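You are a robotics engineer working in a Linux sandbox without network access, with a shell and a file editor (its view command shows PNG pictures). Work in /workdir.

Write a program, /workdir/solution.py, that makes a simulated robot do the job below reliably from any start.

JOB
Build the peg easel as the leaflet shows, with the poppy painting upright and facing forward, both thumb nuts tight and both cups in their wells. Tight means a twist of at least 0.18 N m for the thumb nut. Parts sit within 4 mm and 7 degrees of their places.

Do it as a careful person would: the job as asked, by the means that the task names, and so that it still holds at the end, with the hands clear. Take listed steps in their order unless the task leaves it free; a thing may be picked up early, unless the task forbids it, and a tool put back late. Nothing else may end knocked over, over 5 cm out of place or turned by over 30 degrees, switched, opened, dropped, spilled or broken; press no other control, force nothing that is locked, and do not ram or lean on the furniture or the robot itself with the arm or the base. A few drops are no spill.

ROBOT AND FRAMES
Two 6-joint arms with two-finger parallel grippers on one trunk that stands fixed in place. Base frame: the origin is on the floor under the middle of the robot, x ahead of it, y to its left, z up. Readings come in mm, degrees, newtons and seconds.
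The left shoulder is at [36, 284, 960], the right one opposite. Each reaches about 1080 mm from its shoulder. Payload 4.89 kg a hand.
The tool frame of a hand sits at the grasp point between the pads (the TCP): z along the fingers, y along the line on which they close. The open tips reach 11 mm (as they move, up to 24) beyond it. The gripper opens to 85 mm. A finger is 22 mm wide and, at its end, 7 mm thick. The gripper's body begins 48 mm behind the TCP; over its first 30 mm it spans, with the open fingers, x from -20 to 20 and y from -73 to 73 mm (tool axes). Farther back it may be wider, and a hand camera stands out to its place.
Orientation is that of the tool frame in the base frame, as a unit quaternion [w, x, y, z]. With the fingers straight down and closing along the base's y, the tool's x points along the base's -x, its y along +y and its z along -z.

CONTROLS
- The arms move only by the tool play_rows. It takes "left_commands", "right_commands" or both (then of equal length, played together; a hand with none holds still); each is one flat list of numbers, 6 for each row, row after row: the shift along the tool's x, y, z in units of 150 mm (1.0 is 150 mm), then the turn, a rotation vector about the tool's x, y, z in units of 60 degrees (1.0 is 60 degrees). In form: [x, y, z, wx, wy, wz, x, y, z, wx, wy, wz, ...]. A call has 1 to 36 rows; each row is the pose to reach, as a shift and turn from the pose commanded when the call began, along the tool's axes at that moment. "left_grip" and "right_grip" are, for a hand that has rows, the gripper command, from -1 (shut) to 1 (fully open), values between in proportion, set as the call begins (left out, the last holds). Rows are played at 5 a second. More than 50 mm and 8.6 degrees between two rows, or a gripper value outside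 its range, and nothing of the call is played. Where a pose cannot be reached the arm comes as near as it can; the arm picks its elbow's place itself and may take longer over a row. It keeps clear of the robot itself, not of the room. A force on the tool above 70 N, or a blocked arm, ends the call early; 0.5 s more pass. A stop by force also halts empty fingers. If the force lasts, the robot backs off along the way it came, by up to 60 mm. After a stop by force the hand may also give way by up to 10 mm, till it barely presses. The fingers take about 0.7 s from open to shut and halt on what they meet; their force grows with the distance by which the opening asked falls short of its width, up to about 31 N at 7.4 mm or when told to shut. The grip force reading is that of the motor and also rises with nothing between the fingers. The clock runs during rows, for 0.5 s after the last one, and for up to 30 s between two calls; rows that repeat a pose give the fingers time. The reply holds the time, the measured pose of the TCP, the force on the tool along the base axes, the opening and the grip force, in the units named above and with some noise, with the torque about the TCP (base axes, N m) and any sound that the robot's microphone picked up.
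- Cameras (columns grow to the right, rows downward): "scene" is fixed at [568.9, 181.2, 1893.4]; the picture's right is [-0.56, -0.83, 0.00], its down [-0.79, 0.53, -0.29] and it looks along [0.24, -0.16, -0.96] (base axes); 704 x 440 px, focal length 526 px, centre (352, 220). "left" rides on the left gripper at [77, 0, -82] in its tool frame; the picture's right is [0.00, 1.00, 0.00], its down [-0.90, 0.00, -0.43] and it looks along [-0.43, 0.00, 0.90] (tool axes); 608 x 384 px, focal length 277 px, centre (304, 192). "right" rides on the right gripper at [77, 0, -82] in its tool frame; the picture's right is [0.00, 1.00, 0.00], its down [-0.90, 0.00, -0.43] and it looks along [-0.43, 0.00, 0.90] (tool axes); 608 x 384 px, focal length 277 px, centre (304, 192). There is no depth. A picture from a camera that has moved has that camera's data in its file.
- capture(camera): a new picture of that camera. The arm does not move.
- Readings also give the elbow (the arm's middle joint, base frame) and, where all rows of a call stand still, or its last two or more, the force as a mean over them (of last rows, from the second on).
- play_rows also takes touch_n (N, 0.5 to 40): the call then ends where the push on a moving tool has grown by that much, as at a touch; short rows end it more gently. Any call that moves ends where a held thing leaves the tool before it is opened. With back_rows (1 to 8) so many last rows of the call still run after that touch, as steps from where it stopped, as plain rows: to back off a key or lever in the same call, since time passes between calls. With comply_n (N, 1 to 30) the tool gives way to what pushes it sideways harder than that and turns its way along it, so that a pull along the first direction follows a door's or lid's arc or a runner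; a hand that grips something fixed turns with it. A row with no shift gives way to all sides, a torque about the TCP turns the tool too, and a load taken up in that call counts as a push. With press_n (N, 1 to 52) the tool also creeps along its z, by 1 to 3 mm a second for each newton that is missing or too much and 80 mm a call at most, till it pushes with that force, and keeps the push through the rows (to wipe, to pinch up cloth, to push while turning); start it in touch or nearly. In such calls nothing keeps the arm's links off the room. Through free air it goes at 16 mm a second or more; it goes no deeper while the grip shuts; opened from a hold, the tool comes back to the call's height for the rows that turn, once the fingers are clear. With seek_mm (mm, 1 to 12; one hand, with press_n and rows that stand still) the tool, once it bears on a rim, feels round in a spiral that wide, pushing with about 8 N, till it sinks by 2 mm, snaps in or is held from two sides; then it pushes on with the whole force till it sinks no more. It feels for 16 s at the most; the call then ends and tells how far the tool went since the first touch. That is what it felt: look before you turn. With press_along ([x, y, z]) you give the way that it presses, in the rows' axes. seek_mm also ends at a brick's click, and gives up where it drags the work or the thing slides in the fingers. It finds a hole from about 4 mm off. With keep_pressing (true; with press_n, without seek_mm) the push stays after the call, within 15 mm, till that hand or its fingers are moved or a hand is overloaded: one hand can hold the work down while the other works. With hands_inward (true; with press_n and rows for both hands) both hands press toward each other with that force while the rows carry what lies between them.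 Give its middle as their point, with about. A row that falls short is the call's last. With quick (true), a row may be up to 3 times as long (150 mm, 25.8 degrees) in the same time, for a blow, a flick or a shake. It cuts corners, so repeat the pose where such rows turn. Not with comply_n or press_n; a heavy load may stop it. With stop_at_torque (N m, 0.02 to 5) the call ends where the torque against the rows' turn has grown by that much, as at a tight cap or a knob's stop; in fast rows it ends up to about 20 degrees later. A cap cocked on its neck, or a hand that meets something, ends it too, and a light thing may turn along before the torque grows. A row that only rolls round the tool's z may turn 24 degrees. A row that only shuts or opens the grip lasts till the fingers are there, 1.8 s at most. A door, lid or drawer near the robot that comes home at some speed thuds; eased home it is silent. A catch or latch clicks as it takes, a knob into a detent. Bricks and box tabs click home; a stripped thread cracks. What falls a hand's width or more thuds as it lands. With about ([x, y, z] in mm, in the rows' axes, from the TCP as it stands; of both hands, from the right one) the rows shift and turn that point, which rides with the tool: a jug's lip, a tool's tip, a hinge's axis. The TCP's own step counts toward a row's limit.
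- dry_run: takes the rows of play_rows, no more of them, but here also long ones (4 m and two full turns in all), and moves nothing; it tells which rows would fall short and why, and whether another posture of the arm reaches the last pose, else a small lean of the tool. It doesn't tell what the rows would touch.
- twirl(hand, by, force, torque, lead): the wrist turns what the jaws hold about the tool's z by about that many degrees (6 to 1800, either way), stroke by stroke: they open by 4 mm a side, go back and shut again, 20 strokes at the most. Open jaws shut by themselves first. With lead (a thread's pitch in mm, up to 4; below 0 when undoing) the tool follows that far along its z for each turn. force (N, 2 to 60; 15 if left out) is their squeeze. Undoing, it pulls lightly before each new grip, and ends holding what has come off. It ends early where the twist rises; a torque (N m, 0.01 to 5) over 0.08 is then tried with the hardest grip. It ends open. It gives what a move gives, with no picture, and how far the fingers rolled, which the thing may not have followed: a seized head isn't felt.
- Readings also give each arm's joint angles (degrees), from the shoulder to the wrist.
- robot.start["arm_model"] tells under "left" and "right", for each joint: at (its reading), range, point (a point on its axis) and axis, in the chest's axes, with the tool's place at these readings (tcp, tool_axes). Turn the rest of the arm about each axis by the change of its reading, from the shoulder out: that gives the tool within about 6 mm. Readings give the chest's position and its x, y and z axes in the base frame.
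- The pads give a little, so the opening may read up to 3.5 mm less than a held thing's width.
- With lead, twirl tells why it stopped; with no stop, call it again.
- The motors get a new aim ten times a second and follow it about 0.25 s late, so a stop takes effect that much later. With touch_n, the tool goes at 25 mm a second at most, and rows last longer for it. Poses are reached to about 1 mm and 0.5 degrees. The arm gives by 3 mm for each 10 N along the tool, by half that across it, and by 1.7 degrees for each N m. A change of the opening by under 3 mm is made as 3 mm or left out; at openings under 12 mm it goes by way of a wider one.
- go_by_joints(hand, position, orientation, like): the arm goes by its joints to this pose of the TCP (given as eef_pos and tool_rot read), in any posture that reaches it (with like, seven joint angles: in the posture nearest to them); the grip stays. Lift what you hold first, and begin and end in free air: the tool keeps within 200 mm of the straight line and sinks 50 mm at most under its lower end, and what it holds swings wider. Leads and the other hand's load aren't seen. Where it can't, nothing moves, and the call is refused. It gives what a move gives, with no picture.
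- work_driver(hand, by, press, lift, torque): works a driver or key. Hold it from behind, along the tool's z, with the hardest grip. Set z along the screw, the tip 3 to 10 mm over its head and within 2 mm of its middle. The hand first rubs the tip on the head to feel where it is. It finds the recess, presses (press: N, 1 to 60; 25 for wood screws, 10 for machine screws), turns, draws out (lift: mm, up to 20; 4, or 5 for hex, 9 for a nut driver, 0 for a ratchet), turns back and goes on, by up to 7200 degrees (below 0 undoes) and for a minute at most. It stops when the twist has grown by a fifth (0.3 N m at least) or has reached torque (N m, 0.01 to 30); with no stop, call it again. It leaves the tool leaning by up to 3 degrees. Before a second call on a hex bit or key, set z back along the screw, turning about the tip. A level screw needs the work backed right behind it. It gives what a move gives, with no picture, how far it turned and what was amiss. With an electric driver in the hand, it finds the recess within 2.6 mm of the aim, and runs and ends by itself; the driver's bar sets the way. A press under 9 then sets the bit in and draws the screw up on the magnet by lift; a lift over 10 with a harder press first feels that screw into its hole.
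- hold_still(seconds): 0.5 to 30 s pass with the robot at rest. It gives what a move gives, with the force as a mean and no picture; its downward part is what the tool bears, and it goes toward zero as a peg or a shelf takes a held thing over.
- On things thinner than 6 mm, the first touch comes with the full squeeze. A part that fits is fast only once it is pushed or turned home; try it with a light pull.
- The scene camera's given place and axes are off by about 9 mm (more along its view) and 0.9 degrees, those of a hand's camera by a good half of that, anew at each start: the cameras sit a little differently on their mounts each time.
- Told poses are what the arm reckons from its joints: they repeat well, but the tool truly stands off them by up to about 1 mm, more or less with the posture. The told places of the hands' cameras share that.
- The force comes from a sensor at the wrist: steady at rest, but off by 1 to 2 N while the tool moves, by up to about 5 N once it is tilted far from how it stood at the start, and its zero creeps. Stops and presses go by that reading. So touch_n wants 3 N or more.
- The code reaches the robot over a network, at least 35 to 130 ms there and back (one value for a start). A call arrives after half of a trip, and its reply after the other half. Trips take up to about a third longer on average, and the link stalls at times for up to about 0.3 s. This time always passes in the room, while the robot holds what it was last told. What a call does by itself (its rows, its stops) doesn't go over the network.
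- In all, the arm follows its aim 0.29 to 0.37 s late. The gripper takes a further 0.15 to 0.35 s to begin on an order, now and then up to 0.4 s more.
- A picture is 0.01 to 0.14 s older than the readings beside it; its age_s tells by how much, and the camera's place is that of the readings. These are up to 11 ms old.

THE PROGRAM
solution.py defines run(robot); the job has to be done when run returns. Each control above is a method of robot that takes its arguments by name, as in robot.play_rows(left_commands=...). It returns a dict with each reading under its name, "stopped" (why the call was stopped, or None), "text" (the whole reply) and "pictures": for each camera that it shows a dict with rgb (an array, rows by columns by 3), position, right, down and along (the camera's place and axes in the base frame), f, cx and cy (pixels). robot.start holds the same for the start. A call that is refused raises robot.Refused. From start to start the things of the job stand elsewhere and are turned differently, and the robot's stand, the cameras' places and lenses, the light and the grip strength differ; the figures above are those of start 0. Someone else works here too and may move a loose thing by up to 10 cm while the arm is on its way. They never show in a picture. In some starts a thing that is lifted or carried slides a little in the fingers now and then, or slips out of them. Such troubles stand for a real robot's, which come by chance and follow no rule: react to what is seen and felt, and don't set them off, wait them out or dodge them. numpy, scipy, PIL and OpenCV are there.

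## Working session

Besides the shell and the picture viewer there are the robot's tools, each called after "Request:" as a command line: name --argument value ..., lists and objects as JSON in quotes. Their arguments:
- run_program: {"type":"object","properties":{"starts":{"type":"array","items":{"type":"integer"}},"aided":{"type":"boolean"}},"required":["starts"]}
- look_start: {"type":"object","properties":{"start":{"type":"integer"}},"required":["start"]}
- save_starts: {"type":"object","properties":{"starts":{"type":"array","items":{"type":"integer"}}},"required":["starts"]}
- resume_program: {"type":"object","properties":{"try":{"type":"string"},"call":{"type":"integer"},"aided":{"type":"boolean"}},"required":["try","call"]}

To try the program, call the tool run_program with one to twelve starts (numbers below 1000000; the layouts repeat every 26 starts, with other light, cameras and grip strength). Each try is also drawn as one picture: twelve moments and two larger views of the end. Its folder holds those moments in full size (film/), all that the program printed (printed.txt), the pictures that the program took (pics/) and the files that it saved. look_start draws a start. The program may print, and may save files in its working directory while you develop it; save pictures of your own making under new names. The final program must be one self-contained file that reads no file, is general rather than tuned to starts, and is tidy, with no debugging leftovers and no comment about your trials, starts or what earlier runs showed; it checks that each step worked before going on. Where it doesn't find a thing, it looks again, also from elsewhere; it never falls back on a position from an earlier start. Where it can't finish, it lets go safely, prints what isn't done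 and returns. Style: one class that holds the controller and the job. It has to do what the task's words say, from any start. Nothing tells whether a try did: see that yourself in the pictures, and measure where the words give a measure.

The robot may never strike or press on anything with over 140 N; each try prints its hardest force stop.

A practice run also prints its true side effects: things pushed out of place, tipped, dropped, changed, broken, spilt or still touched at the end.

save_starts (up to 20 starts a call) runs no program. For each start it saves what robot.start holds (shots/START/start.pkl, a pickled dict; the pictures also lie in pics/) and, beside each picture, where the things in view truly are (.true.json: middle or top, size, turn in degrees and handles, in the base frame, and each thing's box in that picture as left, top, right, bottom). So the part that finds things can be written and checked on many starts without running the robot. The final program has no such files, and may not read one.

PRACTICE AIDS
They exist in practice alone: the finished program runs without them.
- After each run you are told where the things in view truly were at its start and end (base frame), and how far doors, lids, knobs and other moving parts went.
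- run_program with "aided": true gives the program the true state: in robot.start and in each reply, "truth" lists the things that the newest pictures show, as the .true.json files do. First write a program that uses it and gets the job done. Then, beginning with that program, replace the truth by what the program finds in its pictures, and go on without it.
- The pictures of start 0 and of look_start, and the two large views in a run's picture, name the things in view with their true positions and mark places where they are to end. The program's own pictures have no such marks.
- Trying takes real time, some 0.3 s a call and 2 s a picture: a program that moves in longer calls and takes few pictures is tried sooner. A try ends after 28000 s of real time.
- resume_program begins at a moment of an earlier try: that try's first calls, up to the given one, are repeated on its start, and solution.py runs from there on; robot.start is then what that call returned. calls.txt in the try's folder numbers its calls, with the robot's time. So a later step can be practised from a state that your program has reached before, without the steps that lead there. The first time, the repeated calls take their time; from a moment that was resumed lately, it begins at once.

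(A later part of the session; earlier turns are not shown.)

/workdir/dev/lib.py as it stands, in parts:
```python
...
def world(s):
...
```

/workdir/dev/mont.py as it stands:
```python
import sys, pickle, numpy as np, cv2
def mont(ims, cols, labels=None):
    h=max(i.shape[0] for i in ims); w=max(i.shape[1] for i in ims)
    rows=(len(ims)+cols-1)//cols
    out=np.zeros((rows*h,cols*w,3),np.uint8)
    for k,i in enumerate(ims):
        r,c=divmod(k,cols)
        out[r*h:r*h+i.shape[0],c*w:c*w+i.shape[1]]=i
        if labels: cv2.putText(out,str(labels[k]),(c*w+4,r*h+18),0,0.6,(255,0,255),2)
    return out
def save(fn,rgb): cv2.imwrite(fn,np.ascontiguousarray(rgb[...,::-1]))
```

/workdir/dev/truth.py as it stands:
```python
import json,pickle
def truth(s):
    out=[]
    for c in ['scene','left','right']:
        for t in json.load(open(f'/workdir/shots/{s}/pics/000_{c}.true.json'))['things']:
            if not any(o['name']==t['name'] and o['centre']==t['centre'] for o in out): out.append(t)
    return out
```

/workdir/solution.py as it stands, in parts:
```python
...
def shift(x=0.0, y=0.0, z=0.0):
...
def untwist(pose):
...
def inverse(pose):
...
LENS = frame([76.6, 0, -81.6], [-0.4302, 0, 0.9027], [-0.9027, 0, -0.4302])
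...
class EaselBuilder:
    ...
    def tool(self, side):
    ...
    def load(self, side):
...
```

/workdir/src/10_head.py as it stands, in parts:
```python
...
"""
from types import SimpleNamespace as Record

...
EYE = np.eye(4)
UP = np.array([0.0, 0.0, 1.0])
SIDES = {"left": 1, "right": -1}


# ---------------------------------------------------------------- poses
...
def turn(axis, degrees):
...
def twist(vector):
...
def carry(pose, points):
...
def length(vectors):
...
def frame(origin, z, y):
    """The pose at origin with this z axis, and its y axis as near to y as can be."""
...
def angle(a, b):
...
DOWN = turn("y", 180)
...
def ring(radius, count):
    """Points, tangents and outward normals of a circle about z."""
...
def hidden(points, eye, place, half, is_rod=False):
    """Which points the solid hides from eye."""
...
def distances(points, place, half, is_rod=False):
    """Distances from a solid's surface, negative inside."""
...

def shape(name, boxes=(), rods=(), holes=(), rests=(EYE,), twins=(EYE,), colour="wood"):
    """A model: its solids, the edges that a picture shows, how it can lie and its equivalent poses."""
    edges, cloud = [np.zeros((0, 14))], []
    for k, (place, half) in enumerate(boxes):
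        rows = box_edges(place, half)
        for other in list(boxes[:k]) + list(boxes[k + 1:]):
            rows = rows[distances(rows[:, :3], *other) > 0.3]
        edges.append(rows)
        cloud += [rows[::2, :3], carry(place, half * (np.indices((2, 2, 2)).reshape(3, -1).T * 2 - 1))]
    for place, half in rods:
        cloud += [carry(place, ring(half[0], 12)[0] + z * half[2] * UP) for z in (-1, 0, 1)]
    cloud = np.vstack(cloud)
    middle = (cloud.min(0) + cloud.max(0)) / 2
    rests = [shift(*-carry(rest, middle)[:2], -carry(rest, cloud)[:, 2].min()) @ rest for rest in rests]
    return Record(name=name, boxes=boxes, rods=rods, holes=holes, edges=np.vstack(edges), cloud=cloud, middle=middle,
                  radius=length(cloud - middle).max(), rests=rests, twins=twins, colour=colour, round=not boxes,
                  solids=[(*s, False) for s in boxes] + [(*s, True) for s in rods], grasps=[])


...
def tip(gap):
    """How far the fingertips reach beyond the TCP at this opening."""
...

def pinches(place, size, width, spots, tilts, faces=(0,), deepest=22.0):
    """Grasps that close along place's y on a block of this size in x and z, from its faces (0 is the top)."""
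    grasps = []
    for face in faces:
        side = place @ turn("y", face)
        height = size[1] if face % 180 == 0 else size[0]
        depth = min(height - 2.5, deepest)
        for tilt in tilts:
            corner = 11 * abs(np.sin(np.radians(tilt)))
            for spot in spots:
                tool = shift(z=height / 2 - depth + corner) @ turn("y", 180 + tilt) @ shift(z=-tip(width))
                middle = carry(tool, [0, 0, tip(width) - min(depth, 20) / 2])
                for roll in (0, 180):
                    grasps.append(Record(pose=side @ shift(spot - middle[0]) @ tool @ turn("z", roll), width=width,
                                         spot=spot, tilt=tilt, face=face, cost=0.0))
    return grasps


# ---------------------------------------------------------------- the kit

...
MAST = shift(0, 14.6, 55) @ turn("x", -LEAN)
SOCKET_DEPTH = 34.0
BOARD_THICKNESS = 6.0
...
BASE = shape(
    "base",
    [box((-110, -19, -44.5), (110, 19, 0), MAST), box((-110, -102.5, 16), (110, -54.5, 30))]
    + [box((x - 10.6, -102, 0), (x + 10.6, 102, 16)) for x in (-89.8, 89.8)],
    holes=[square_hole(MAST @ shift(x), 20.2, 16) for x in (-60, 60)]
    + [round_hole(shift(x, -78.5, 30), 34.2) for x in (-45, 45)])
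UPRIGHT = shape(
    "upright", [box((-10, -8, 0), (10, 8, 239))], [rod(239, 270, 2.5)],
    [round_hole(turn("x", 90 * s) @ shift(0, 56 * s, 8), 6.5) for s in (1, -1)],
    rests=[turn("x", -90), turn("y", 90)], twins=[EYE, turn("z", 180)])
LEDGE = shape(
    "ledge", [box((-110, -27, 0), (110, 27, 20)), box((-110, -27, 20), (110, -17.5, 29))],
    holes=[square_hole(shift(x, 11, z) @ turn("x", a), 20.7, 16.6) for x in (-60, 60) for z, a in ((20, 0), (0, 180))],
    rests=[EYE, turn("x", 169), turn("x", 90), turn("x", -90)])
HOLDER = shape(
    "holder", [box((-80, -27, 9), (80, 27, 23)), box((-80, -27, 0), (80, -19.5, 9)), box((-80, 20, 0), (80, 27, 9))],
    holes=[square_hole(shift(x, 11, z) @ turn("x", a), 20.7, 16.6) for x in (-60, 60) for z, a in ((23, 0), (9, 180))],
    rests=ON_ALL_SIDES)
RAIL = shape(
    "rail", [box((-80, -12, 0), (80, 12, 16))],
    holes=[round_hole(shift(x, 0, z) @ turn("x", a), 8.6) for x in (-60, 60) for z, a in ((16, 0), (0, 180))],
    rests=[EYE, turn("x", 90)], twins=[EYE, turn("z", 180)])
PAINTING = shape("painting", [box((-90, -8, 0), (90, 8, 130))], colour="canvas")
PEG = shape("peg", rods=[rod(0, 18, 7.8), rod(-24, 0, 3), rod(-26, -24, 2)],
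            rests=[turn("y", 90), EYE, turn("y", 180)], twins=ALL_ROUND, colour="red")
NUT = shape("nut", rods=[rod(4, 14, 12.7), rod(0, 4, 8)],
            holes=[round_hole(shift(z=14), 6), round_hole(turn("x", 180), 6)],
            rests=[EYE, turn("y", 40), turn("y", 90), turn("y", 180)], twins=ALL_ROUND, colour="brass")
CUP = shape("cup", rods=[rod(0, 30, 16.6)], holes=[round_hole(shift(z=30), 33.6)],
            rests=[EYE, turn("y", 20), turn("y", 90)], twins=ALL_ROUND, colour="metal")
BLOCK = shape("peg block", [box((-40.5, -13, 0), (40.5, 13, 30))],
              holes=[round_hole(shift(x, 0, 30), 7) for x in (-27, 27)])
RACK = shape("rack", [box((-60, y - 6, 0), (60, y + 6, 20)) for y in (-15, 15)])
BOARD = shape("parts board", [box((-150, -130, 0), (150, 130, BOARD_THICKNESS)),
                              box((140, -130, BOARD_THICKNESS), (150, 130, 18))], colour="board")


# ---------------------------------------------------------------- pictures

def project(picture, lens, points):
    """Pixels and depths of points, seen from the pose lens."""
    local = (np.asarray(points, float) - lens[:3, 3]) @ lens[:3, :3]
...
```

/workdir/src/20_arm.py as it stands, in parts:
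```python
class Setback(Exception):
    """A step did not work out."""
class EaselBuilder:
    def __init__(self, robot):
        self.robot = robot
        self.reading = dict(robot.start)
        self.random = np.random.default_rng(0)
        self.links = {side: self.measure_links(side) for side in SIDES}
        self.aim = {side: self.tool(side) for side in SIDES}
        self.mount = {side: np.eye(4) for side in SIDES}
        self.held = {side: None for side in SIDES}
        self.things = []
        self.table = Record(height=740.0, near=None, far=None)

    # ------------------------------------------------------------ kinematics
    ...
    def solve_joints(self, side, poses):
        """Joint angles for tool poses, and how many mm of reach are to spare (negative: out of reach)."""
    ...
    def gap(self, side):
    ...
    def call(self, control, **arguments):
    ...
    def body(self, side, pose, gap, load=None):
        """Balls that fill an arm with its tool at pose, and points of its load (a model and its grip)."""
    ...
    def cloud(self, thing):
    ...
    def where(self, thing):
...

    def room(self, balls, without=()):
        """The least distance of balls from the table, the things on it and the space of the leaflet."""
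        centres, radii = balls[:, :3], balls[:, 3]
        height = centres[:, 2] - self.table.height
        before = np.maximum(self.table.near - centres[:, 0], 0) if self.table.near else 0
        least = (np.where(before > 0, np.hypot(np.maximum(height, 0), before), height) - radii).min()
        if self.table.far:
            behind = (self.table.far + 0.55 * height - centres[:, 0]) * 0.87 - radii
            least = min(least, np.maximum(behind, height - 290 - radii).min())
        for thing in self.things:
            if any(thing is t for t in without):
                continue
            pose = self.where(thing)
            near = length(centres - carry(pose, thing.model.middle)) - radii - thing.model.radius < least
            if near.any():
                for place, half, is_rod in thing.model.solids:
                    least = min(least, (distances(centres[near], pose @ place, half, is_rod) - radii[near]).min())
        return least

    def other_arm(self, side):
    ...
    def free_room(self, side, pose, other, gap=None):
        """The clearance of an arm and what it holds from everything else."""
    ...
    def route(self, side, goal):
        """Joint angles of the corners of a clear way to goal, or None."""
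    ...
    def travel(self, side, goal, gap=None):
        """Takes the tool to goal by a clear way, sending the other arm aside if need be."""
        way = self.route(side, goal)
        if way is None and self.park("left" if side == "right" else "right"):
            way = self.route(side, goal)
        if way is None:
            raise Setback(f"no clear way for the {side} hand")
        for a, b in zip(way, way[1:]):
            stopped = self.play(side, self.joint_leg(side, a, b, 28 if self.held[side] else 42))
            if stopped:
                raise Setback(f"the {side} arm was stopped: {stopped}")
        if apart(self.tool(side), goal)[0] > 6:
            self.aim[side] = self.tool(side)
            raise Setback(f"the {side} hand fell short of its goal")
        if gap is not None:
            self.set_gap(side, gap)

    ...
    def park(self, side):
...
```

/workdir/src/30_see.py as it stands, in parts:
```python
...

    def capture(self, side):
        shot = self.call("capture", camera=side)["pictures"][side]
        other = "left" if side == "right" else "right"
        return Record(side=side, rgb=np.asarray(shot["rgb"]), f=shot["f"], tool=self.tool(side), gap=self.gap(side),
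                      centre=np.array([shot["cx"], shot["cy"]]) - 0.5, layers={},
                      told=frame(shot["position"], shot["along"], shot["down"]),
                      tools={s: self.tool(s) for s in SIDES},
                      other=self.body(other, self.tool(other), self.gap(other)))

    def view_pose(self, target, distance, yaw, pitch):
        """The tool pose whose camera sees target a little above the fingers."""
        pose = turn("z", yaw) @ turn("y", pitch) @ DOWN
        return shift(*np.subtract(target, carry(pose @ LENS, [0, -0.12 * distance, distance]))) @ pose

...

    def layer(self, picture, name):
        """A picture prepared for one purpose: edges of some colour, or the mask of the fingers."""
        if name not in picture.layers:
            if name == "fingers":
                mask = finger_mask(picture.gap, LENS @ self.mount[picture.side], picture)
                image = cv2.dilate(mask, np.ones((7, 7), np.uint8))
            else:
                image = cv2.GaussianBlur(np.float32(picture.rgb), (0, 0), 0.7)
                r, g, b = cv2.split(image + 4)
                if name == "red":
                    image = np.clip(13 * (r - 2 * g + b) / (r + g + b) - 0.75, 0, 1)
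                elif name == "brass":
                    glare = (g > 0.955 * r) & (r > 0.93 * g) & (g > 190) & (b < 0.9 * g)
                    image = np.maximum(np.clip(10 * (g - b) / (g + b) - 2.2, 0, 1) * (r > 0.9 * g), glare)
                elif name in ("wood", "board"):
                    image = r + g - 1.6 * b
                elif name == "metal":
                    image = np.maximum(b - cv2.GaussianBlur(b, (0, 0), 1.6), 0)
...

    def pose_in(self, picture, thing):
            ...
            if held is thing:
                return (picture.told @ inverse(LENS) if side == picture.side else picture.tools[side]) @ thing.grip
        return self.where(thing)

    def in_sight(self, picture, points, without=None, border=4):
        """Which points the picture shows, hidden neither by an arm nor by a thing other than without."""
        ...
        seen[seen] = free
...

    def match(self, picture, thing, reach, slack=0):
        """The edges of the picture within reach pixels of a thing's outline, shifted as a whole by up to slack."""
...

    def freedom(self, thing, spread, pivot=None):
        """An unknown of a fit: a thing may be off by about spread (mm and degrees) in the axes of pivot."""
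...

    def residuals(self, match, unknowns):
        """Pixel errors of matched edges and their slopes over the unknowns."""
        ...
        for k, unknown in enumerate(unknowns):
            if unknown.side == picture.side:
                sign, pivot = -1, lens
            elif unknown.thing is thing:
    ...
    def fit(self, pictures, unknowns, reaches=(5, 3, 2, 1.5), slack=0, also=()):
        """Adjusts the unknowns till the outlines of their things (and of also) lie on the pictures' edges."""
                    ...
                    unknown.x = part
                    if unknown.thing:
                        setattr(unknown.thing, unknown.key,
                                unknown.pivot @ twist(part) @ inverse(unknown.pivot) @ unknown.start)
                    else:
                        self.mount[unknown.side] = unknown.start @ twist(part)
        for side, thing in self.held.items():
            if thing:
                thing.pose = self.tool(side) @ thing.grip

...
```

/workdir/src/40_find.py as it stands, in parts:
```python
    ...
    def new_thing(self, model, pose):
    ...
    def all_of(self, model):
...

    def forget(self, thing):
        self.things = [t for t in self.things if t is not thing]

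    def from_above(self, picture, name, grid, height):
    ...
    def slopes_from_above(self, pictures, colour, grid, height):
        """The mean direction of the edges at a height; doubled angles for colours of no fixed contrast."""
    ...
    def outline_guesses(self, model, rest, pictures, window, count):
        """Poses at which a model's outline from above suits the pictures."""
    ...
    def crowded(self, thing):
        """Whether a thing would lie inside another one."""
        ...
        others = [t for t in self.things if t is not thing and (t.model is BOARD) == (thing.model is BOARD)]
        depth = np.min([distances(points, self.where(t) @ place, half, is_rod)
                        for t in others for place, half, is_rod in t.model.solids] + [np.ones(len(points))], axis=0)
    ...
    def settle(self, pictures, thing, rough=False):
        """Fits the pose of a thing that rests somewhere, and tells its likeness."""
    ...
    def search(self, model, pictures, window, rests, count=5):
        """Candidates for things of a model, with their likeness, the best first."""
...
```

```bash
cd /workdir && cat > tmp/b.py <<'E'
exec(open('/workdir/dev/lib.py').read())
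import solution
for s in (1,4,6,7,9,12):
    P=pickle.load(open(f'runs/007_start{s}/survey.pkl','rb'))
    for k in (0,6):
        D=np.array([untwist(p.told@inverse(LENS)@inverse(p.tool)@shift(*p.tool[:3,3]))[3:].tolist()+((p.told@inverse(LENS))[:3,3]-p.tool[:3,3]).tolist() for p in P[k:k+6]])
        E=np.array([untwist(inverse(p.tool)@p.told@inverse(LENS)) for p in P[k:k+6]])
        print(s,k,'world',D.mean(0)[3:],D.std(0)[3:],'tool',E.mean(0),E.std(0))
print(P[0].told[:3], P[3].told[:3])
import json; print(json.load(open('runs/007_start1/pics/'+sorted(__import__('os').listdir('runs/007_start1/pics'))[6])) if 1 else '')
E
python3 tmp/b.py
```

```text
1 0 world [-0.54  0.37 -0.02] [0.16 0.27 0.15] tool [ 0.45  0.15  0.03  0.02 -0.01  0.  ] [0.44 0.32 0.14 0.07 0.06 0.03]
1 6 world [-0.62 -0.32 -0.16] [0.09 0.26 0.14] tool [ 0.48 -0.21  0.16  0.06  0.03 -0.04] [0.32 0.44 0.11 0.1  0.06 0.02]
4 0 world [ 0.08  0.69 -0.19] [0.13 0.26 0.15] tool [ 0.19  0.33  0.15  0.01 -0.01 -0.05] [0.58 0.33 0.13 0.03 0.07 0.02]
4 6 world [-0.47  0.13 -0.09] [0.19 0.21 0.17] tool [ 0.38  0.08  0.12  0.01 -0.01 -0.04] [0.18 0.36 0.19 0.05 0.03 0.07]
6 0 world [ 0.5  -0.6  -0.18] [0.2  0.23 0.2 ] tool [-0.03 -0.2   0.23  0.01 -0.03 -0.07] [0.58 0.57 0.15 0.07 0.06 0.06]
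6 6 world [ 0.19  0.2  -0.13] [0.12 0.25 0.06] tool [ 0.1   0.15  0.14  0.03  0.03 -0.06] [0.27 0.22 0.05 0.05 0.03 0.02]
7 0 world [ 0.62 -0.08 -0.04] [0.27 0.24 0.18] tool [-0.04 -0.11  0.03  0.03 -0.06  0.  ] [0.31 0.65 0.17 0.13 0.07 0.03]
7 6 world [ 0.15  0.29 -0.06] [0.12 0.28 0.12] tool [ 0.12  0.18  0.08 -0.01 -0.07  0.04] [0.24 0.27 0.16 0.15 0.05 0.03]
9 0 world [-0.9  -0.01 -0.07] [0.16 0.26 0.31] tool [ 0.63 -0.12  0.09 -0.05  0.02  0.05] [0.4  0.58 0.28 0.13 0.08 0.06]
9 6 world [-0.18 -0.31 -0.26] [0.3  0.24 0.15] tool [ 0.29 -0.33  0.27 -0.03  0.01  0.06] [0.26 0.1  0.14 0.11 0.06 0.05]
12 0 world [ 0.48 -0.31 -0.14] [0.35 0.34 0.2 ] tool [ 0.1   0.03  0.19 -0.03  0.05 -0.1 ] [0.46 0.56 0.22 0.03 0.08 0.03]
12 6 world [-0.03  0.5  -0.16] [0.17 0.17 0.12] tool [ 0.17  0.29  0.2  -0.02  0.04 -0.1 ] [0.37 0.22 0.12 0.08 0.09 0.04]
[[   0.17    0.94    0.3   739.5 ]
 [   0.98   -0.16   -0.05  451.1 ]
 [  -0.      0.3    -0.95 1076.6 ]] [[   0.      0.9     0.43  708.  ]
 [   1.     -0.      0.     59.8 ]
 [   0.      0.43   -0.9  1055.2 ]]
{'position': [738.9, 450.8, 1076.5], 'right': [0.1718, 0.9851, -0.0023], 'down': [0.9405, -0.1633, 0.2979], 'along': [0.2931, -0.0533, -0.9546], 'f': 277.4, 'cx': 304.0, 'cy': 192.0, 'age_s': 0.027}
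```

```bash
cd /workdir && python3 - <<'E'
h=open('src/10_head.py').read()
# grasps
i=h.index("def pinches("); j=h.index("# ---------------------------------------------------------------- the kit")
h=h[:i]+'''def pinch(point, tilt, width, place=EYE, cost=0.0):
    """Both grasps whose fingertips end at point, closing along y and leaning by tilt from -z, in the axes of place."""
    tool = place @ shift(*point) @ turn("y", 180 + tilt) @ shift(z=-tip(width))
    return [Record(pose=tool @ turn("z", roll), width=width, cost=cost) for roll in (0, 180)]


def pinches(place, width, depth, spots, tilts):
    """Grasps on a bar along place's x whose top is at place; spots and tilts map values to their costs."""
    grasps = []
    for spot, spot_cost in spots.items():
        for tilt, tilt_cost in tilts.items():
            sin = np.sin(np.radians(tilt))
            point = [spot - min(depth, 20) / 2 * sin, 0, 11 * abs(sin) - depth]
            grasps += pinch(point, tilt, width, place, spot_cost + tilt_cost)
    return grasps


def leaning(*tilts, each=0.03):
    return {sign * tilt: each * tilt for tilt in tilts for sign in (1, -1)}


'''+h[j:]
h=h.replace('''

# ---------------------------------------------------------------- pictures
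''','''
BASE.grasps = (pinches(MAST, 38, 30, {0: 0}, leaning(0, 15, 30))
               + pinches(shift(0, -78.5, 30), 48, 20, {0: 1}, leaning(0, 15, 30, 45)))
for side_up in (0, 180):
    UPRIGHT.grasps += pinches(turn("z", side_up) @ frame([0, -8, 0], [0, -1, 0], [-1, 0, 0]), 20, 13.5,
                              {65: 0, 80: 0.3, 100: 0.8, 120: 1.5}, leaning(0, 15, 30, 40, each=0.02))[:None if not side_up else 0]
for end in (1, -1):
    LEDGE.grasps += pinches(shift(z=20), 54, 17.5, {95 * end: 0}, {end * t: 0.01 * t for t in (20, 30, 40)})
LEDGE.grasps += pinches(shift(z=20), 54, 17.5, {0: 0}, leaning(0, 20))
HOLDER.grasps = pinches(shift(z=23), 54, 20, {0: 0, -15: 0.5, 15: 0.5}, leaning(0, 10, 20, 30))
RAIL.grasps = pinches(shift(z=16), 24, 13.5, {0: 0, -20: 0.5, 20: 0.5}, leaning(0, 15, 30))
PAINTING.grasps = pinches(shift(z=130), 16, 17, {0: 0, -15: 0.5, 15: 0.5}, leaning(0, 10, 20, 30))
for tilt in (0, 20, 40, 55, 65, 80):
    PEG.grasps += pinch([min(11 * np.cos(np.radians(tilt)) - 6, 0.5) * (tilt > 45) - 2 * (25 < tilt < 45), 0, 3.5],
                        tilt, 16, cost=0.015 * tilt)
NUT.grasps = pinch([0, 0, 3], 0, 26)
for tilt in (25, 45):
    NUT.grasps += pinch([-3, 0, 2.5 + 11 * np.sin(np.radians(tilt))], tilt, 26, cost=1)
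for tilt in (0, 20, 35, 50):
    CUP.grasps += pinch([-8 * np.sin(np.radians(tilt)), 0, 14 + 8 * np.sin(np.radians(tilt))], tilt, 34, cost=0.03 * tilt)


# ---------------------------------------------------------------- pictures
''')
h=h.replace('''for side_up in (0, 180):
    UPRIGHT.grasps += pinches(turn("z", side_up) @ frame([0, -8, 0], [0, -1, 0], [-1, 0, 0]), 20, 13.5,
                              {65: 0, 80: 0.3, 100: 0.8, 120: 1.5}, leaning(0, 15, 30, 40, each=0.02))[:None if not side_up else 0]
''','''UPRIGHT.grasps = pinches(frame([0, -8, 0], [0, -1, 0], [-1, 0, 0]), 20, 13.5,
                         {65: 0, 80: 0.3, 100: 0.8, 120: 1.5}, leaning(0, 15, 30, 40, each=0.02))
''')
h=h.replace('''SIDES = {"left": 1, "right": -1}
''','''SIDES = {"left": 1, "right": -1}
OTHER = {"left": "right", "right": "left"}
''')
open('src/10_head.py','w').write(h)

a=open('src/20_arm.py').read()
a=a.replace('''        self.things = []
''','''        self.things = []
        self.base = None
''')
a=a.replace('''        other = "left" if side == "right" else "right"
        balls =''','''        other = OTHER[side]
        balls =''').replace('''self.park("left" if side == "right" else "right")''','self.park(OTHER[side])')
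a=a.replace('''    def room(self, balls, without=()):
        """The least distance of balls from the table, the things on it and the space of the leaflet."""''','''    def room(self, balls, without=(), ground=1):
        """The least distance of balls from the things, the leaflet and (times ground) the table and its boards."""''')
a=a.replace('''        least = (np.where(before > 0, np.hypot(np.maximum(height, 0), before), height) - radii).min()''','''        least = ground * (np.where(before > 0, np.hypot(np.maximum(height, 0), before), height) - radii).min()''')
a=a.replace('''                    least = min(least, (distances(centres[near], pose @ place, half, is_rod) - radii[near]).min())''','''                    gap = (distances(centres[near], pose @ place, half, is_rod) - radii[near]).min()
                    least = min(least, gap * (ground if thing.model is BOARD else 1))''')
open('src/20_arm.py','w').write(a)

s=open('src/30_see.py').read()
i=s.index("    def capture"); j=s.index("    def layer")
s=s[:i]+'''    def capture(self, side):
        """A picture of a hand's camera; the hand's aim is set to where the camera's place says it is."""
        shot = self.call("capture", camera=side)["pictures"][side]
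        told, other = frame(shot["position"], shot["along"], shot["down"]), OTHER[side]
        self.aim[side] = told @ inverse(LENS)
        return Record(side=side, rgb=np.asarray(shot["rgb"]), f=shot["f"], gap=self.gap(side), layers={},
                      centre=np.array([shot["cx"], shot["cy"]]) - 0.5, told=told, error=EYE, tools=dict(self.aim),
                      other=self.body(other, self.aim[other], self.gap(other)))

    def lens(self, picture):
        return picture.told @ self.mount[picture.side] @ picture.error

'''+s[j:]
s=s.replace('''                return (picture.told @ inverse(LENS) if side == picture.side else picture.tools[side]) @ thing.grip''','''                return picture.tools[side] @ thing.grip''')
i=s.index("    def in_sight"); j=s.index("    def match")
s=s[:i]+'''    def unblocked(self, eye, points, balls, poses):
        """Which points can be seen from eye past an arm's balls and past things, given as pairs of model and pose."""
        rays = points - eye
        balls = balls[(balls[:, 3] > 3) & (length(balls[:, :3] - eye) - balls[:, 3] < length(rays).max(initial=0))]
        along = np.clip(rays @ (balls[:, :3] - eye).T / (rays ** 2).sum(1)[:, None], 0, 1)
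        free = (length(eye + along[..., None] * rays[:, None] - balls[:, :3]) > balls[:, 3] + 1).all(1)
        for model, pose in poses:
            middle = carry(pose, model.middle) - eye
            along = np.clip(rays @ middle / (rays ** 2).sum(1), 0, 1)
            if model is not BOARD and (length(along[:, None] * rays - middle) < model.radius).any():
                for place, half, is_rod in model.solids:
                    free &= ~hidden(points, eye, pose @ place, half, is_rod)
        return free

    def in_sight(self, picture, points, without=None, border=4):
        """Which points the picture shows, hidden neither by an arm nor by a thing other than without."""
        lens = self.lens(picture)
        pixels, depth = project(picture, lens, points)
        size = np.array(picture.rgb.shape[1::-1])
        seen = (depth > 25) & (depth < 650) & ((pixels > border) & (pixels < size - 1 - border)).all(-1)
        u, v = np.int32(np.clip(pixels, 0, size - 1) + 0.5).T
        seen &= self.layer(picture, "fingers")[v, u] == 0
        if seen.any():
            poses = [(t.model, self.pose_in(picture, t)) for t in self.things if t is not without]
            seen[seen] = self.unblocked(lens[:3, 3], points[seen], picture.other, poses)
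        return seen

'''+s[j:]
i=s.index("    def freedom"); j=s.index("    def residuals")
s=s[:i]+'''    def unknown(self, owner, key, spread, pivot=EYE):
        """An unknown of a fit: the pose owner[key] may be off by about spread (mm, degrees) in the axes of pivot."""
        return Record(owner=owner, key=key, spread=np.array(spread, float), pivot=pivot, start=owner[key],
                      x=np.zeros(6), thing=None)

    def freedom(self, thing, spread, pivot=None):
        """The unknown for a thing's grip, seat or pose, as it is held, mounted or loose."""
        if any(thing is held for held in self.held.values()):
            key, middle = "grip", shift(z=12)
        elif thing.seat is not None:
            key, middle = "seat", thing.seat
        else:
            key, middle = "pose", shift(*carry(thing.pose, thing.model.middle))
        unknown = self.unknown(vars(thing), key, spread, middle if pivot is None else pivot)
        unknown.thing = thing
        return unknown

'''+s[j:]
s=s.replace('''            if unknown.side == picture.side:
''','''            if unknown.owner is vars(picture) or unknown.key == picture.side:
''')
s=s.replace('''                    if unknown.thing:
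                        setattr(unknown.thing, unknown.key,
                                unknown.pivot @ twist(part) @ inverse(unknown.pivot) @ unknown.start)
                    else:
                        self.mount[unknown.side] = unknown.start @ twist(part)
''','''                    step = unknown.pivot @ twist(part) @ inverse(unknown.pivot)
                    unknown.owner[unknown.key] = step @ unknown.start if unknown.thing else unknown.start @ step
''')
s=s.replace("thing.pose = self.tool(side) @ thing.grip","thing.pose = self.aim[side] @ thing.grip")
open('src/30_see.py','w').write(s)

f=open('src/40_find.py').read()
f=f.replace('''        depth = np.min([''','''        if any(t.model is thing.model and length(self.middle(t) - self.middle(thing)) < 13 for t in others):
            return True
        depth = np.min([''')
f=f.replace('''    def forget(self, thing):
        self.things = [t for t in self.things if t is not thing]
''','''    def middle(self, thing):
        return carry(self.where(thing), thing.model.middle)
''')
open('src/40_find.py','w').write(f)
E
cat > src/50_look.py <<'E'

    # ------------------------------------------------------------ looking

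    def survey(self, jitter):
        """Pictures of the whole table from both hands."""
        views = [(800, 440, 330, -10, 8), (840, 280, 300, -80, 5), (830, 40, 320, -70, -12),
                 (810, 60, 320, 0, 0), (820, 90, 290, 100, 8), (800, 300, 320, 70, 12)]
        pictures = []
        for side, sign in SIDES.items():
            if self.held[side]:
                continue
            self.park(OTHER[side])
            for view in views:
                x, y, distance, yaw, pitch = view + jitter * self.random.normal(size=5) * [30, 40, 15, 15, 5]
                pose = turn("z", yaw * sign) @ turn("y", pitch) @ DOWN
                pose = shift(*[x, y * sign, self.table.height] - carry(pose @ LENS, [0, -36, distance + 10])) @ pose
                if self.route(side, pose):
                    self.travel(side, pose, gap=85)
                    pictures.append(self.capture(side))
        return pictures

    def calibrate(self, pictures, things, reaches, slack=0):
        """Fits how the cameras sit on the hands together with the poses of things."""
        unknowns = [self.unknown(self.mount, side, [5, 5, 6, 0.6, 0.6, 0.6]) for side in SIDES]
        for thing in things:
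            flat = thing.model is BASE or thing.model is BOARD
            unknowns.append(self.freedom(thing, [10, 10, 0.05, 0.05, 0.05, 5] if flat else [3, 3, 2, 2, 2, 2]))
        self.fit(pictures, unknowns, reaches, slack)

    def take_stock(self):
        """Finds the table's edge and every part, looking again from other places for what is missing."""
        window, pictures = ((600, -560), (1060, 600)), []
        for attempt in range(3):
            pictures += self.survey(jitter=attempt > 0)
            for pose in self.outline_guesses(BASE, BASE.rests[0], pictures, window, 3) if not self.base else ():
                base, self.mount = self.new_thing(BASE, pose), {side: EYE for side in SIDES}
                self.calibrate(pictures, [base], (4, 4, 3, 2, 1.5, 1.5), slack=14)
                if self.likeness(pictures, base) > BASE.enough:
                    self.base, self.things = base, [base]
                    break
            for model, count in STOCK if self.base else ():
                if len(self.all_of(model)) < count:
                    rests = model.rests if attempt or model is CUP else model.rests[:1]
                    for likeness, thing in self.search(model, pictures, window, rests, 3 + 2 * count):
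                        if likeness > model.enough and len(self.all_of(model)) < count and not self.crowded(thing):
                            self.things.append(thing)
            missing = [model.name for model, count in STOCK if len(self.all_of(model)) < count]
            if not missing:
                break
        else:
            raise Setback("not found: " + ", ".join(missing))
        self.calibrate(pictures, [t for t in self.things if t.model.colour in ("wood", "board")], (2, 1.5))
        self.things.append(self.new_thing(RACK, self.all_of(PAINTING)[0].pose))
        boards = np.mean([board.pose[0, 3] for board in self.all_of(BOARD)])
        grid = self.grid(((boards - 290, -500), (boards - 165, 500)), 2.0)
        edges = self.slopes_from_above(pictures, "canvas", grid, self.table.height).real.mean(1)
        self.table.near, self.table.far = grid[0][np.argmax(edges), 0], boards + 170

    def vantage(self, side, points, distance, slants, taken=(), without=None):
        """A tool pose within easy reach that shows the points well, from another side than the eyes taken."""
        centre, other = points.mean(0), self.other_arm(side)
        balls = self.body(OTHER[side], self.aim[OTHER[side]], self.gap(OTHER[side]))
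        things = [(t.model, self.where(t)) for t in self.things if t is not without]
        poses, costs = [], []
        for slant in slants:
            for azimuth in range(0, 360, 20):
                ray = shift(*centre) @ turn("z", azimuth) @ turn("y", 180 - slant)
                eye = carry(ray, [0, 0, -distance])
                cost = 5 * (1 - self.unblocked(eye, points, balls, things).mean())
                cost += sum(max(0, 1 - angle(eye - centre, before - centre) / 60) for before in taken) * 4
                for roll in range(0, 360, 30):
                    poses.append(ray @ turn("z", roll) @ shift(0, 0.12 * distance, -distance) @ inverse(LENS))
                    costs.append(cost)
        joints, spare = self.solve_joints(side, poses)
        effort = length((joints - self.solve_joints(side, self.aim[side])[0]) * [1, 1, 0.6, 0.6, 0.6, 0.3])
        order = [k for k in np.argsort(costs + effort / 80) if spare[k] > 10]
        clear = (poses[k] for k in order if self.free_room(side, poses[k], other, 85) > 14)
        return next((pose for pose in islice(clear, 6) if self.route(side, pose)), None)

    def look_at(self, side, points, distance, count, slants=(20, 35), without=None):
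        """Up to count pictures of the points from different sides."""
        pictures = []
        for _ in range(count):
            taken = [picture.told[:3, 3] for picture in pictures]
            pose = self.vantage(side, points, distance, slants, taken, without)
            if pose is None and self.park(OTHER[side]):
                pose = self.vantage(side, points, distance, slants, taken, without)
            if pose is not None:
                self.travel(side, pose, gap=85)
                pictures.append(self.capture(side))
        return pictures

    def loose(self):
        return [t for t in self.things if t.seat is None and t.model.grasps
                and not any(t is held for held in self.held.values())]

    def is_gone(self, pictures, thing):
        """Whether the pictures show a thing's place well, and the thing is not there."""
        shown = sum(self.in_sight(p, carry(thing.pose, thing.model.cloud), thing).mean() for p in pictures
                    if length(p.told[:3, 3] - self.middle(thing)) < 380)
        if shown < 1.3 or self.likeness(pictures, thing) > 0.8 * thing.model.enough:
            return False
        before = thing.pose
        if self.settle(pictures, thing, rough=True) > thing.model.enough:
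            return False
        thing.pose = before
        return True

    def find_again(self, thing):
        """Looks for a thing that is not where it was: first around that place, then all over the table."""
        model, centre = thing.model, np.r_[self.middle(thing)[:2], self.table.height + 10]
        family = self.family(thing)
        free = [side for side in SIDES if not self.held[side]]
        side = max(free, key=lambda s: SIDES[s] * centre[1])
        around = centre + np.vstack([ring(70, 8)[0], ring(130, 8)[0]])
        pictures = []
        for reach in (150, 1000, 1000):
            if reach < 1000:
                pictures += self.look_at(side, around, 330 if len(family) == 1 else 470, 3, (10, 25), thing)
            else:
                pictures += self.survey(jitter=len(pictures) > 3)
            window = np.clip([centre[:2] - reach, centre[:2] + reach], [self.table.near, -620], [self.table.far + 90, 620])
            everything, self.things = self.things, [t for t in self.things if not any(t is f for f in family)]
            found = [t for likeness, t in self.search(model, pictures, window, model.rests)
                     if likeness > model.enough and not self.crowded(t)]
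            self.things = everything
            if found:
                thing.pose = found[0].pose
                return
        raise Setback(f"the {model.name} cannot be found")

    def inspect(self, thing, side):
        """Measures a loose thing from close by, and follows up whatever is seen to have been moved."""
        model = thing.model
        for _ in range(3):
            pictures = self.look_at(side, carry(thing.pose, model.cloud[::3]), 165 + 0.7 * model.radius,
                                    3 if model.round else 2, without=thing)
            others = [t for t in self.loose() if t is not thing and self.is_gone(pictures, t)]
            best = self.settle(pictures, thing, rough=True)
            if model.round and best < 0.8:
                window = self.middle(thing)[:2] + [[-30, -30], [30, 30]]
                everything, self.things = self.things, [t for t in self.things if t is not thing]
                for likeness, other in self.search(model, pictures, window, model.rests, 2):
                    if likeness > best and not self.crowded(other):
                        best, thing.pose = likeness, other.pose
                self.things = everything
            for other in others + [thing] * int(best < model.enough):
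                self.find_again(other)
            if best >= model.enough and not others:
                return pictures
        raise Setback(f"the {model.name} cannot be made out")
E
cat > src/60_plan.py <<'E'

    # ------------------------------------------------------------ choosing grasps

    def strain(self, side, poses, gap, without=(), load=None):
        """The cost of the tool passing through poses: low with room and reach to spare, infinite without."""
        joints, spare = self.solve_joints(side, poses)
        if spare.min() < 3 or np.abs(np.diff(joints, axis=0)).max() > 60:
            return np.inf
        least = 40.0
        for pose in poses:
            balls = self.body(side, pose, gap, load)
            balls[:, 3] += 4 * (balls[:, 3] > 12)
            least = min(least, self.room(balls, without, ground=6))
            if least < 1.2:
                return np.inf
        return 8 / least + 20 / (spare.min() + 5) + np.abs(joints[:, 5]).max() / 400

    def pick_options(self, side, thing, pose):
        """For each grasp that can take the thing at pose: its cost, the thing's pose as a twin, and the opening."""
        options, family = {}, self.family(thing)
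        for index, grasp in enumerate(thing.model.grasps):
            tools = [(pose @ twin, pose @ twin @ grasp.pose) for twin in thing.model.twins]
            tools = [pair for pair in tools if pair[1][2, 2] < -0.5 and abs(pair[1][2, 1]) < 0.8]
            for place, tool in tools:
                path = [tool, tool @ shift(z=-20), tool @ shift(z=-60), shift(z=40) @ tool]
                for margin, extra in ((14, 0.0), (7, 1.0)):
                    cost = extra + 2 * (1 + tool[2, 2]) + 2 * abs(tool[2, 1]) + grasp.cost
                    if cost < options.get(index, [np.inf])[0]:
                        cost += self.strain(side, path, grasp.width + margin, family[:1])
                        if cost < options.get(index, [np.inf])[0]:
                            options[index] = (cost, place, grasp.width + margin)
        return options

    def approach(self, task, seat, grip, height):
        """The tool pose that holds a part height mm short of its seat."""
        return self.base.pose @ shift(*-height * task.way) @ seat @ inverse(grip)

    def stop_short(self, task, grip, width):
        """How far from its seat a part has to stay while the fingertips hold it."""
        if task.model is not PEG:
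            return 0.0
        corners = carry(inverse(grip), [[x, 0, tip(width)] for x in (-11, 11)])
        return max(0.0, 2 - corners[:, 2].min())

    def seat_option(self, side, thing, task, grip, width):
        """The cost of mounting a part that is held with this grip, and the twin of its seat that is easiest."""
        short = self.stop_short(task, grip, width)
        heights = np.linspace(short, task.entry + 25, 3 + int(task.entry / 40))
        best = (np.inf, None)
        if task.axial and angle(grip[:3, 2], -UP) > 8:
            return best
        for twin in task.model.twins:
            path = [self.approach(task, task.seat @ twin, grip, height) for height in heights]
            if path[0][2, 2] < 0.1:
                cost = self.strain(side, [path[0] @ shift(z=-45)] + path, width + 10, [thing])
                best = min(best, (cost, task.seat @ twin), key=lambda option: option[0])
        return best

    def seat_costs(self, thing, task):
        return {side: [self.seat_option(side, thing, task, inverse(grasp.pose), grasp.width)[0]
                       for grasp in thing.model.grasps] for side in SIDES}

    def choose(self, thing, pose, follow_costs):
        """The cheapest way to take a thing at pose, given what each grasp costs afterwards; None if there is none."""
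        plans = [Record(cost=cost + follow_costs[side][index], side=side, grasp=thing.model.grasps[index], pose=place,
                        opening=opening)
                 for side in SIDES if min(follow_costs[side]) < np.inf
                 for index, (cost, place, opening) in self.pick_options(side, thing, pose).items()]
        return min((plan for plan in plans if plan.cost < np.inf), key=lambda plan: plan.cost, default=None)

    def free_places(self, thing):
        """Poses in which a thing would lie flat and clear of everything else, the roomiest first."""
        model, places = thing.model, []
        for x, y in np.dstack(self.grid(((self.table.near + 45, -480), (self.table.near + 300, 480)), 30)).reshape(-1, 2):
            for yaw in range(0, 360, 45 if model is PEG else 360 if model.round else 90):
                pose = shift(x, y, self.table.height) @ turn("z", yaw) @ model.rests[0]
                points = carry(pose, model.cloud[::2]) * [1, 1, 0] + (self.table.height + 3) * UP
                over = np.min([np.max(np.abs(carry(inverse(board.pose), points)[:, :2]) - [150, 130], axis=1)
                               for board in self.all_of(BOARD)], axis=0)
                if points[:, 0].min() > self.table.near + 25 and (over.min() > 6 or over.max() < -6):
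                    pose = shift(z=BOARD_THICKNESS * (over.max() < 0)) @ pose
                    points = carry(pose, model.cloud[::2])
                    room = self.room(np.c_[points, 0 * points[:, 0]] + [0, 0, 4, 0], [thing], ground=10)
                    if room > 12:
                        places.append((length([x - self.table.near - 100, 0.3 * y]) / 10 - room, len(places), pose))
        return [place[2] for place in sorted(places)]

    def choose_detour(self, thing, seat_costs):
        """A way to take a thing and a place to lay it from which it can be mounted; None if there is none."""
        now = {side: self.pick_options(side, thing, thing.pose) for side in SIDES}
        for place in self.free_places(thing)[:60] if any(now.values()) else ():
            there = {side: self.pick_options(side, thing, place) if now[side] else {} for side in SIDES}
            costs = {side: [there[side].get(k, [np.inf])[0] for k in range(len(thing.model.grasps))] for side in SIDES}
            if any(set(now[side]) & set(there[side]) for side in SIDES) and self.choose(thing, place, seat_costs):
                plan = self.choose(thing, thing.pose, costs)
                plan.place = next(option[1] for k, option in there[plan.side].items()
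                                  if thing.model.grasps[k] is plan.grasp)
                return plan
        return None

    def choose_carry(self, goal):
        """A hand, a grasp and a low way by which the base gets to goal; None if there is none."""
        base, plans = self.base, []
        family = self.family(base)
        points = carry(inverse(base.pose), self.cloud(base))
        rotation = untwist(inverse(base.pose) @ goal)[5]
        ways = []
        for yaw in (rotation, rotation - 360 * np.sign(rotation))[:1 + (abs(rotation) > 150)]:
            for lift, early in product((14, 28, 48), (1, 0.5, 2)):
                steps = np.linspace(0, 1, 6 + int(abs(yaw) / 8))
                way = [shift(*(goal - base.pose)[:3, 3] * t ** early + lift * UP) @ base.pose @ turn("z", yaw * t)
                       for t in steps]
                if min(self.room(np.c_[carry(pose, points), 0 * points[:, 0]], family) for pose in way) > 6:
                    ways.append(way + [goal])
                    break
        for side, way in product(SIDES, ways):
            for index, (cost, _, opening) in self.pick_options(side, base, base.pose).items():
                grasp = BASE.grasps[index]
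                path = [pose @ grasp.pose for pose in way] + [goal @ grasp.pose @ shift(z=-60)]
                start, base.pose = base.pose, goal
                cost += self.strain(side, path[-3:], opening, family[:1])
                base.pose = start
                cost += self.strain(side, path, opening, family)
                plans.append(Record(cost=cost, side=side, grasp=grasp, pose=base.pose, opening=opening, way=way))
        return min((plan for plan in plans if plan.cost < np.inf), key=lambda plan: plan.cost, default=None)
E
python3 - <<'E'
h=open('/workdir/src/10_head.py').read()
h=h.replace("from types import","from itertools import islice, product\nfrom types import")
h=h.replace('''twins=(EYE,), colour="wood"):''','''twins=(EYE,), colour="wood", enough=0.68):''')
h=h.replace("solids=[(*s, False) for s in boxes] + [(*s, True) for s in rods], grasps=[])","solids=[(*s, False) for s in boxes] + [(*s, True) for s in rods], grasps=[], enough=enough)")
h=h.replace('colour="canvas")','colour="canvas", enough=0.35)').replace('colour="red")','colour="red", enough=0.5)').replace('colour="brass")','colour="brass", enough=0.48)').replace('colour="metal")','colour="metal", enough=0.55)').replace('colour="board")','colour="board", enough=0.58)')
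h=h.replace('''
BASE.grasps = (''','''STOCK = [(BASE, 1), (BOARD, 2), (LEDGE, 1), (HOLDER, 1), (PAINTING, 1), (UPRIGHT, 2), (RAIL, 1), (BLOCK, 1),
         (CUP, 2), (NUT, 2), (PEG, 2)]

BASE.grasps = (''')
open('/workdir/src/10_head.py','w').write(h)
E
cat > src/80_job.py <<'E'

    # ------------------------------------------------------------ the job

    def task(self, model, seat, entry, way=-MAST[:3, 2], axial=False):
        """A part's seat in the base's frame, the direction in which it goes there, and for how far it is guided."""
        return Record(model=model, seat=seat, entry=entry, way=np.array(way), axial=axial)

    def front_tasks(self):
        feet = [MAST @ shift(x, 0, -SOCKET_DEPTH) for x in (60, -60)]
        return ([self.task(UPRIGHT, foot, SOCKET_DEPTH) for foot in feet]
                + [self.task(PEG, foot @ shift(0, -8, 56) @ turn("x", 90), 26, MAST[:3, 1]) for foot in feet])

    def top_tasks(self):
        feet = MAST @ shift(z=-SOCKET_DEPTH)
        return ([self.task(LEDGE, feet @ shift(0, -11, 64), 206), self.task(PAINTING, feet @ shift(0, -17, 84), 15),
                 self.task(HOLDER, feet @ shift(0, -11, 205), 65), self.task(RAIL, feet @ shift(z=239), 31)]
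                + [self.task(NUT, feet @ shift(x, 0, 255), 15, axial=True) for x in (-60, 60)]
                + [self.task(CUP, shift(x, -78.5, 20), 10, -UP) for x in (-45, 45)])

    def stand(self, yaw):
        """Where the base is worked on: between the boards, as near to the table's edge as is safe."""
        middle = np.mean([board.pose[1, 3] for board in self.all_of(BOARD)])
        return shift(self.table.near + 118, middle, self.table.height) @ turn("z", yaw)
E
cat > tmp/c.py <<'E'
exec(open('/workdir/dev/lib.py').read())
def desc(p,t):
    if p is None: return None
    T=p.pose@p.grasp.pose; g=p.grasp.pose
    return f"{p.side} cost {p.cost:.1f} open {p.opening} tip {carry(g,[0,0,tip(p.grasp.width)]).round()} z {g[:3,2].round(2)} x {g[:3,0].round(1)} slant {angle(T[:3,2],-UP):.0f}"
for s in map(int,sys.argv[1:]):
    b=world(s); xb=np.mean([t.pose[0,3] for t in b.all_of(BOARD)]); b.table.near={1:610,4:660,6:610,7:660,9:610,12:710}[s]; b.table.far=xb+170
    print('start',s)
    for yaw,tasks in ((-90,b.front_tasks()),(90,b.top_tasks())):
        t0=time.time(); p=b.choose_carry(b.stand(yaw)); print(' carry',yaw,desc(p,b.base),p and p.way[1][2,3],round(time.time()-t0,1)); b.base.pose=b.stand(yaw)
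        for task in tasks:
            t0=time.time()
            t=[t for t in b.all_of(task.model) if t.seat is None][0]
            sc=b.seat_costs(t,task); p=b.choose(t,t.pose,sc)
            if p is None:
                p=b.choose_detour(t,sc); print('   detour',{k:int(np.isfinite(v).sum()) for k,v in sc.items()},p and p.place[:3,3],end='')
            print('  ',task.model.name,desc(p,t),round(time.time()-t0,1)); t.seat=task.seat
E
python3 tmp/c.py 9 & python3 tmp/c.py 12 > tmp/o; wait; cat tmp/o
```

```text
start 9
 carry -90 right cost 2.5 open 62 tip [  0. -78.  10.] z [ 0.  0. -1.] x [1. 0. 0.] slant 0 753.9215802475961 0.4
   upright left cost 2.3 open 34 tip [ 0.  3. 78.] z [ 0.    0.97 -0.26] x [ 0.  -0.3 -1. ] slant 15 0.6
   upright left cost 1.5 open 34 tip [ 0.  3. 63.] z [ 0.    0.97 -0.26] x [ 0.  -0.3 -1. ] slant 15 0.5
   detour {'left': 10, 'right': 12} None   peg None 0.8
   peg left cost 3.3 open 30 tip [0. 0. 4.] z [ 0.  0. -1.] x [-1.  0. -0.] slant 1 1.2
 carry 90 right cost 6.1 open 62 tip [  5. -78.  16.] z [ 0.5   0.   -0.87] x [-0.9  0.  -0.5] slant 30 768.0 0.7
   ledge right cost 3.2 open 68 tip [-91.   0.   8.] z [ 0.5   0.   -0.87] x [-0.9  0.  -0.5] slant 30 0.2
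   painting right cost 1.0 open 30 tip [  0.   0. 113.] z [ 0.  0. -1.] x [1. 0. 0.] slant 0 0.4
   holder right cost 1.1 open 68 tip [0. 0. 3.] z [ 0.  0. -1.] x [-1.  0. -0.] slant 0 0.5
   rail left cost 1.9 open 38 tip [0. 0. 2.] z [ 0.  0. -1.] x [1. 0. 0.] slant 11 0.9
   nut left cost 2.4 open 40 tip [0. 0. 3.] z [ 0.  0. -1.] x [1. 0. 0.] slant 5 0.9
   nut left cost 2.1 open 40 tip [0. 0. 3.] z [ 0.  0. -1.] x [-1.  0. -0.] slant 3 0.6
   cup right cost 4.6 open 48 tip [-3.  0. 17.] z [-0.34  0.   -0.94] x [-0.9  0.   0.3] slant 20 1.3
   cup right cost 3.7 open 48 tip [-3.  0. 17.] z [-0.34  0.   -0.94] x [-0.9  0.   0.3] slant 20 1.3
start 12
 carry -90 right cost 2.9 open 62 tip [  0. -78.  10.] z [ 0.  0. -1.] x [-1.  0. -0.] slant 0 753.9452425631393 0.2
   detour {'left': 26, 'right': 14} [1010.  360.  748.]   upright left cost 2.9 open 34 tip [ 0.  6. 65.] z [0. 1. 0.] x [-0. -0.  1.] slant 0 1.3
   upright left cost 3.1 open 34 tip [  0.   6. 100.] z [0. 1. 0.] x [ 0.  0. -1.] slant 0 0.5
   peg left cost 5.4 open 30 tip [0. 0. 4.] z [-0.82  0.   -0.57] x [-0.6  0.   0.8] slant 35 0.8
   peg left cost 7.4 open 30 tip [-1.  0.  4.] z [-0.91  0.   -0.42] x [-0.4  0.   0.9] slant 25 0.8
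 carry 90 right cost 6.5 open 62 tip [  5. -78.  16.] z [ 0.5   0.   -0.87] x [-0.9  0.  -0.5] slant 30 754.0 0.4
   ledge right cost 3.7 open 68 tip [-91.   0.   8.] z [ 0.5   0.   -0.87] x [-0.9  0.  -0.5] slant 30 0.1
   painting right cost 1.5 open 30 tip [  1.   0. 115.] z [ 0.17  0.   -0.98] x [-1.   0.  -0.2] slant 9 0.3
   holder right cost 1.4 open 68 tip [0. 0. 3.] z [ 0.  0. -1.] x [-1.  0. -0.] slant 0 0.4
   rail left cost 2.6 open 38 tip [-2.  0.  5.] z [-0.26  0.   -0.97] x [ 1.   0.  -0.3] slant 15 0.5
   detour {'left': 0, 'right': 2} [ 815. -300.  746.]   nut right cost 4.4 open 40 tip [-3.  0. 10.] z [-0.71  0.   -0.71] x [ 0.7  0.  -0.7] slant 44 9.3
   detour {'left': 2, 'right': 2} [815.  60. 746.]   nut left cost 3.8 open 40 tip [-3.  0.  7.] z [-0.42  0.   -0.91] x [ 0.9  0.  -0.4] slant 19 1.8
   cup right cost 5.6 open 48 tip [-5.  0. 19.] z [-0.57  0.   -0.82] x [ 0.8  0.  -0.6] slant 36 0.4
   cup right cost 8.4 open 48 tip [-6.  0. 20.] z [-0.77  0.   -0.64] x [-0.6  0.   0.8] slant 48 0.8
```

```bash
cd /workdir && cat > tmp/d.py <<'E'
exec(open('/workdir/dev/lib.py').read())
s=12;b=world(s); b.table.near=710; b.table.far=1091; b.base.pose=b.stand(-90)
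task=b.front_tasks()[0]
for t in b.all_of(UPRIGHT):
    print(t.pose[:3,3],t.pose[:3,2],t.pose[:3,1])
    sc=b.seat_costs(t,task)
    for side in SIDES:
        po=b.pick_options(side,t,t.pose)
        print(side,[(k,round(v[0],1),round(sc[side][k],1)) for k,v in po.items()])
t=b.all_of(UPRIGHT)[0]
for g in UPRIGHT.grasps[:6]:
    T=t.pose@g.pose; print(b.solve_joints('left',T), b.room(b.body('left',T,27),[t],6))
E
python3 tmp/d.py | sed 's/np.float64//g'
```

```text
[793.55  40.52 754.23] [ 1.    0.04 -0.  ] [-0. -0. -1.]
left [(0, (1.5), inf), (1, (1.9), inf), (4, (1.7), inf), (5, (2.0), inf), (8, (2.5), inf), (9, (2.8), inf), (12, (5.7), inf), (13, (6.1), inf), (14, (1.8), inf), (15, (2.2), inf), (18, (1.8), inf), (19, (2.2), inf), (22, (2.5), inf), (23, (2.9), inf), (26, (5.3), inf), (27, (5.6), inf), (32, (2.0), inf), (33, (2.4), inf), (36, (2.6), inf), (37, (3.0), inf), (40, (3.6), inf), (41, (4.0), inf), (46, (2.8), inf), (47, (3.2), inf), (50, (3.1), inf), (51, (3.5), inf), (54, (3.7), inf), (55, (4.1), inf)]
right [(4, (1.8), inf), (5, (2.2), inf), (8, (2.5), inf), (9, (2.9), inf), (12, (5.8), inf), (13, (6.1), inf), (18, (2.0), inf), (19, (2.4), inf), (22, (2.6), inf), (23, (2.9), inf), (26, (5.3), inf), (27, (5.7), inf), (32, (2.5), inf), (33, (2.8), inf), (36, (2.7), inf), (37, (3.1), inf), (40, (3.7), inf), (41, (4.0), inf), (46, (4.5), inf), (47, (4.8), inf), (50, (3.3), inf), (51, (3.6), inf), (54, (3.8), inf), (55, (4.2), inf)]
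[791.19  96.38 754.42] [ 1.    0.05 -0.  ] [-0. -0. -1.]
left [(0, (0.9), inf), (1, (1.3), inf), (4, (1.1), inf), (5, (1.5), inf), (8, (1.9), inf), (9, (2.2), inf), (12, (3.0), inf), (13, (3.4), inf), (14, (1.3), inf), (15, (1.7), inf), (18, (1.4), inf), (19, (1.8), inf), (22, (1.9), inf), (23, (2.2), inf), (26, (2.6), inf), (27, (2.9), inf), (28, (2.0), (1.7)), (29, (2.4), inf), (32, (1.9), inf), (33, (2.3), inf), (36, (2.4), inf), (37, (2.7), inf), (40, (2.7), inf), (41, (3.1), inf), (42, (3.9), (1.1)), (43, (4.2), inf), (46, (2.7), inf), (47, (3.1), inf), (50, (3.1), inf), (51, (3.5), inf), (54, (3.5), inf), (55, (3.8), inf)]
right [(4, (1.6), inf), (5, (2.0), inf), (8, (2.0), inf), (9, (2.4), inf), (12, (3.1), inf), (13, (3.5), inf), (18, (2.5), inf), (19, (2.8), inf), (22, (2.1), inf), (23, (2.4), inf), (26, (2.7), inf), (27, (3.1), inf), (36, (2.7), inf), (37, (3.0), inf), (40, (2.9), inf), (41, (3.3), inf), (50, (3.6), inf), (51, (4.0), inf), (54, (3.7), inf), (55, (4.1), inf)]
(array([ 16.47,  68.31,  36.84, 105.03,  89.87,  19.03]), array(38.79)) 15.494467729877066
(array([  16.47,   68.31,   36.84,  105.03,   89.87, -160.97]), array(38.79)) 15.494467729877066
(array([15.13, 85.02,  0.  , 70.57, 85.37, 17.1 ]), array(-99.)) 18.430710851780148
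(array([  15.13,   85.02,    0.  ,   70.57,   85.37, -162.9 ]), array(-99.)) 18.430710851780148
(array([ 18.02,  60.68,  57.31, 131.94,  95.09,  19.97]), array(96.88)) 14.563140671500491
(array([  18.02,   60.68,   57.31,  131.94,   95.09, -160.03]), array(96.88)) 14.563140671500491
```

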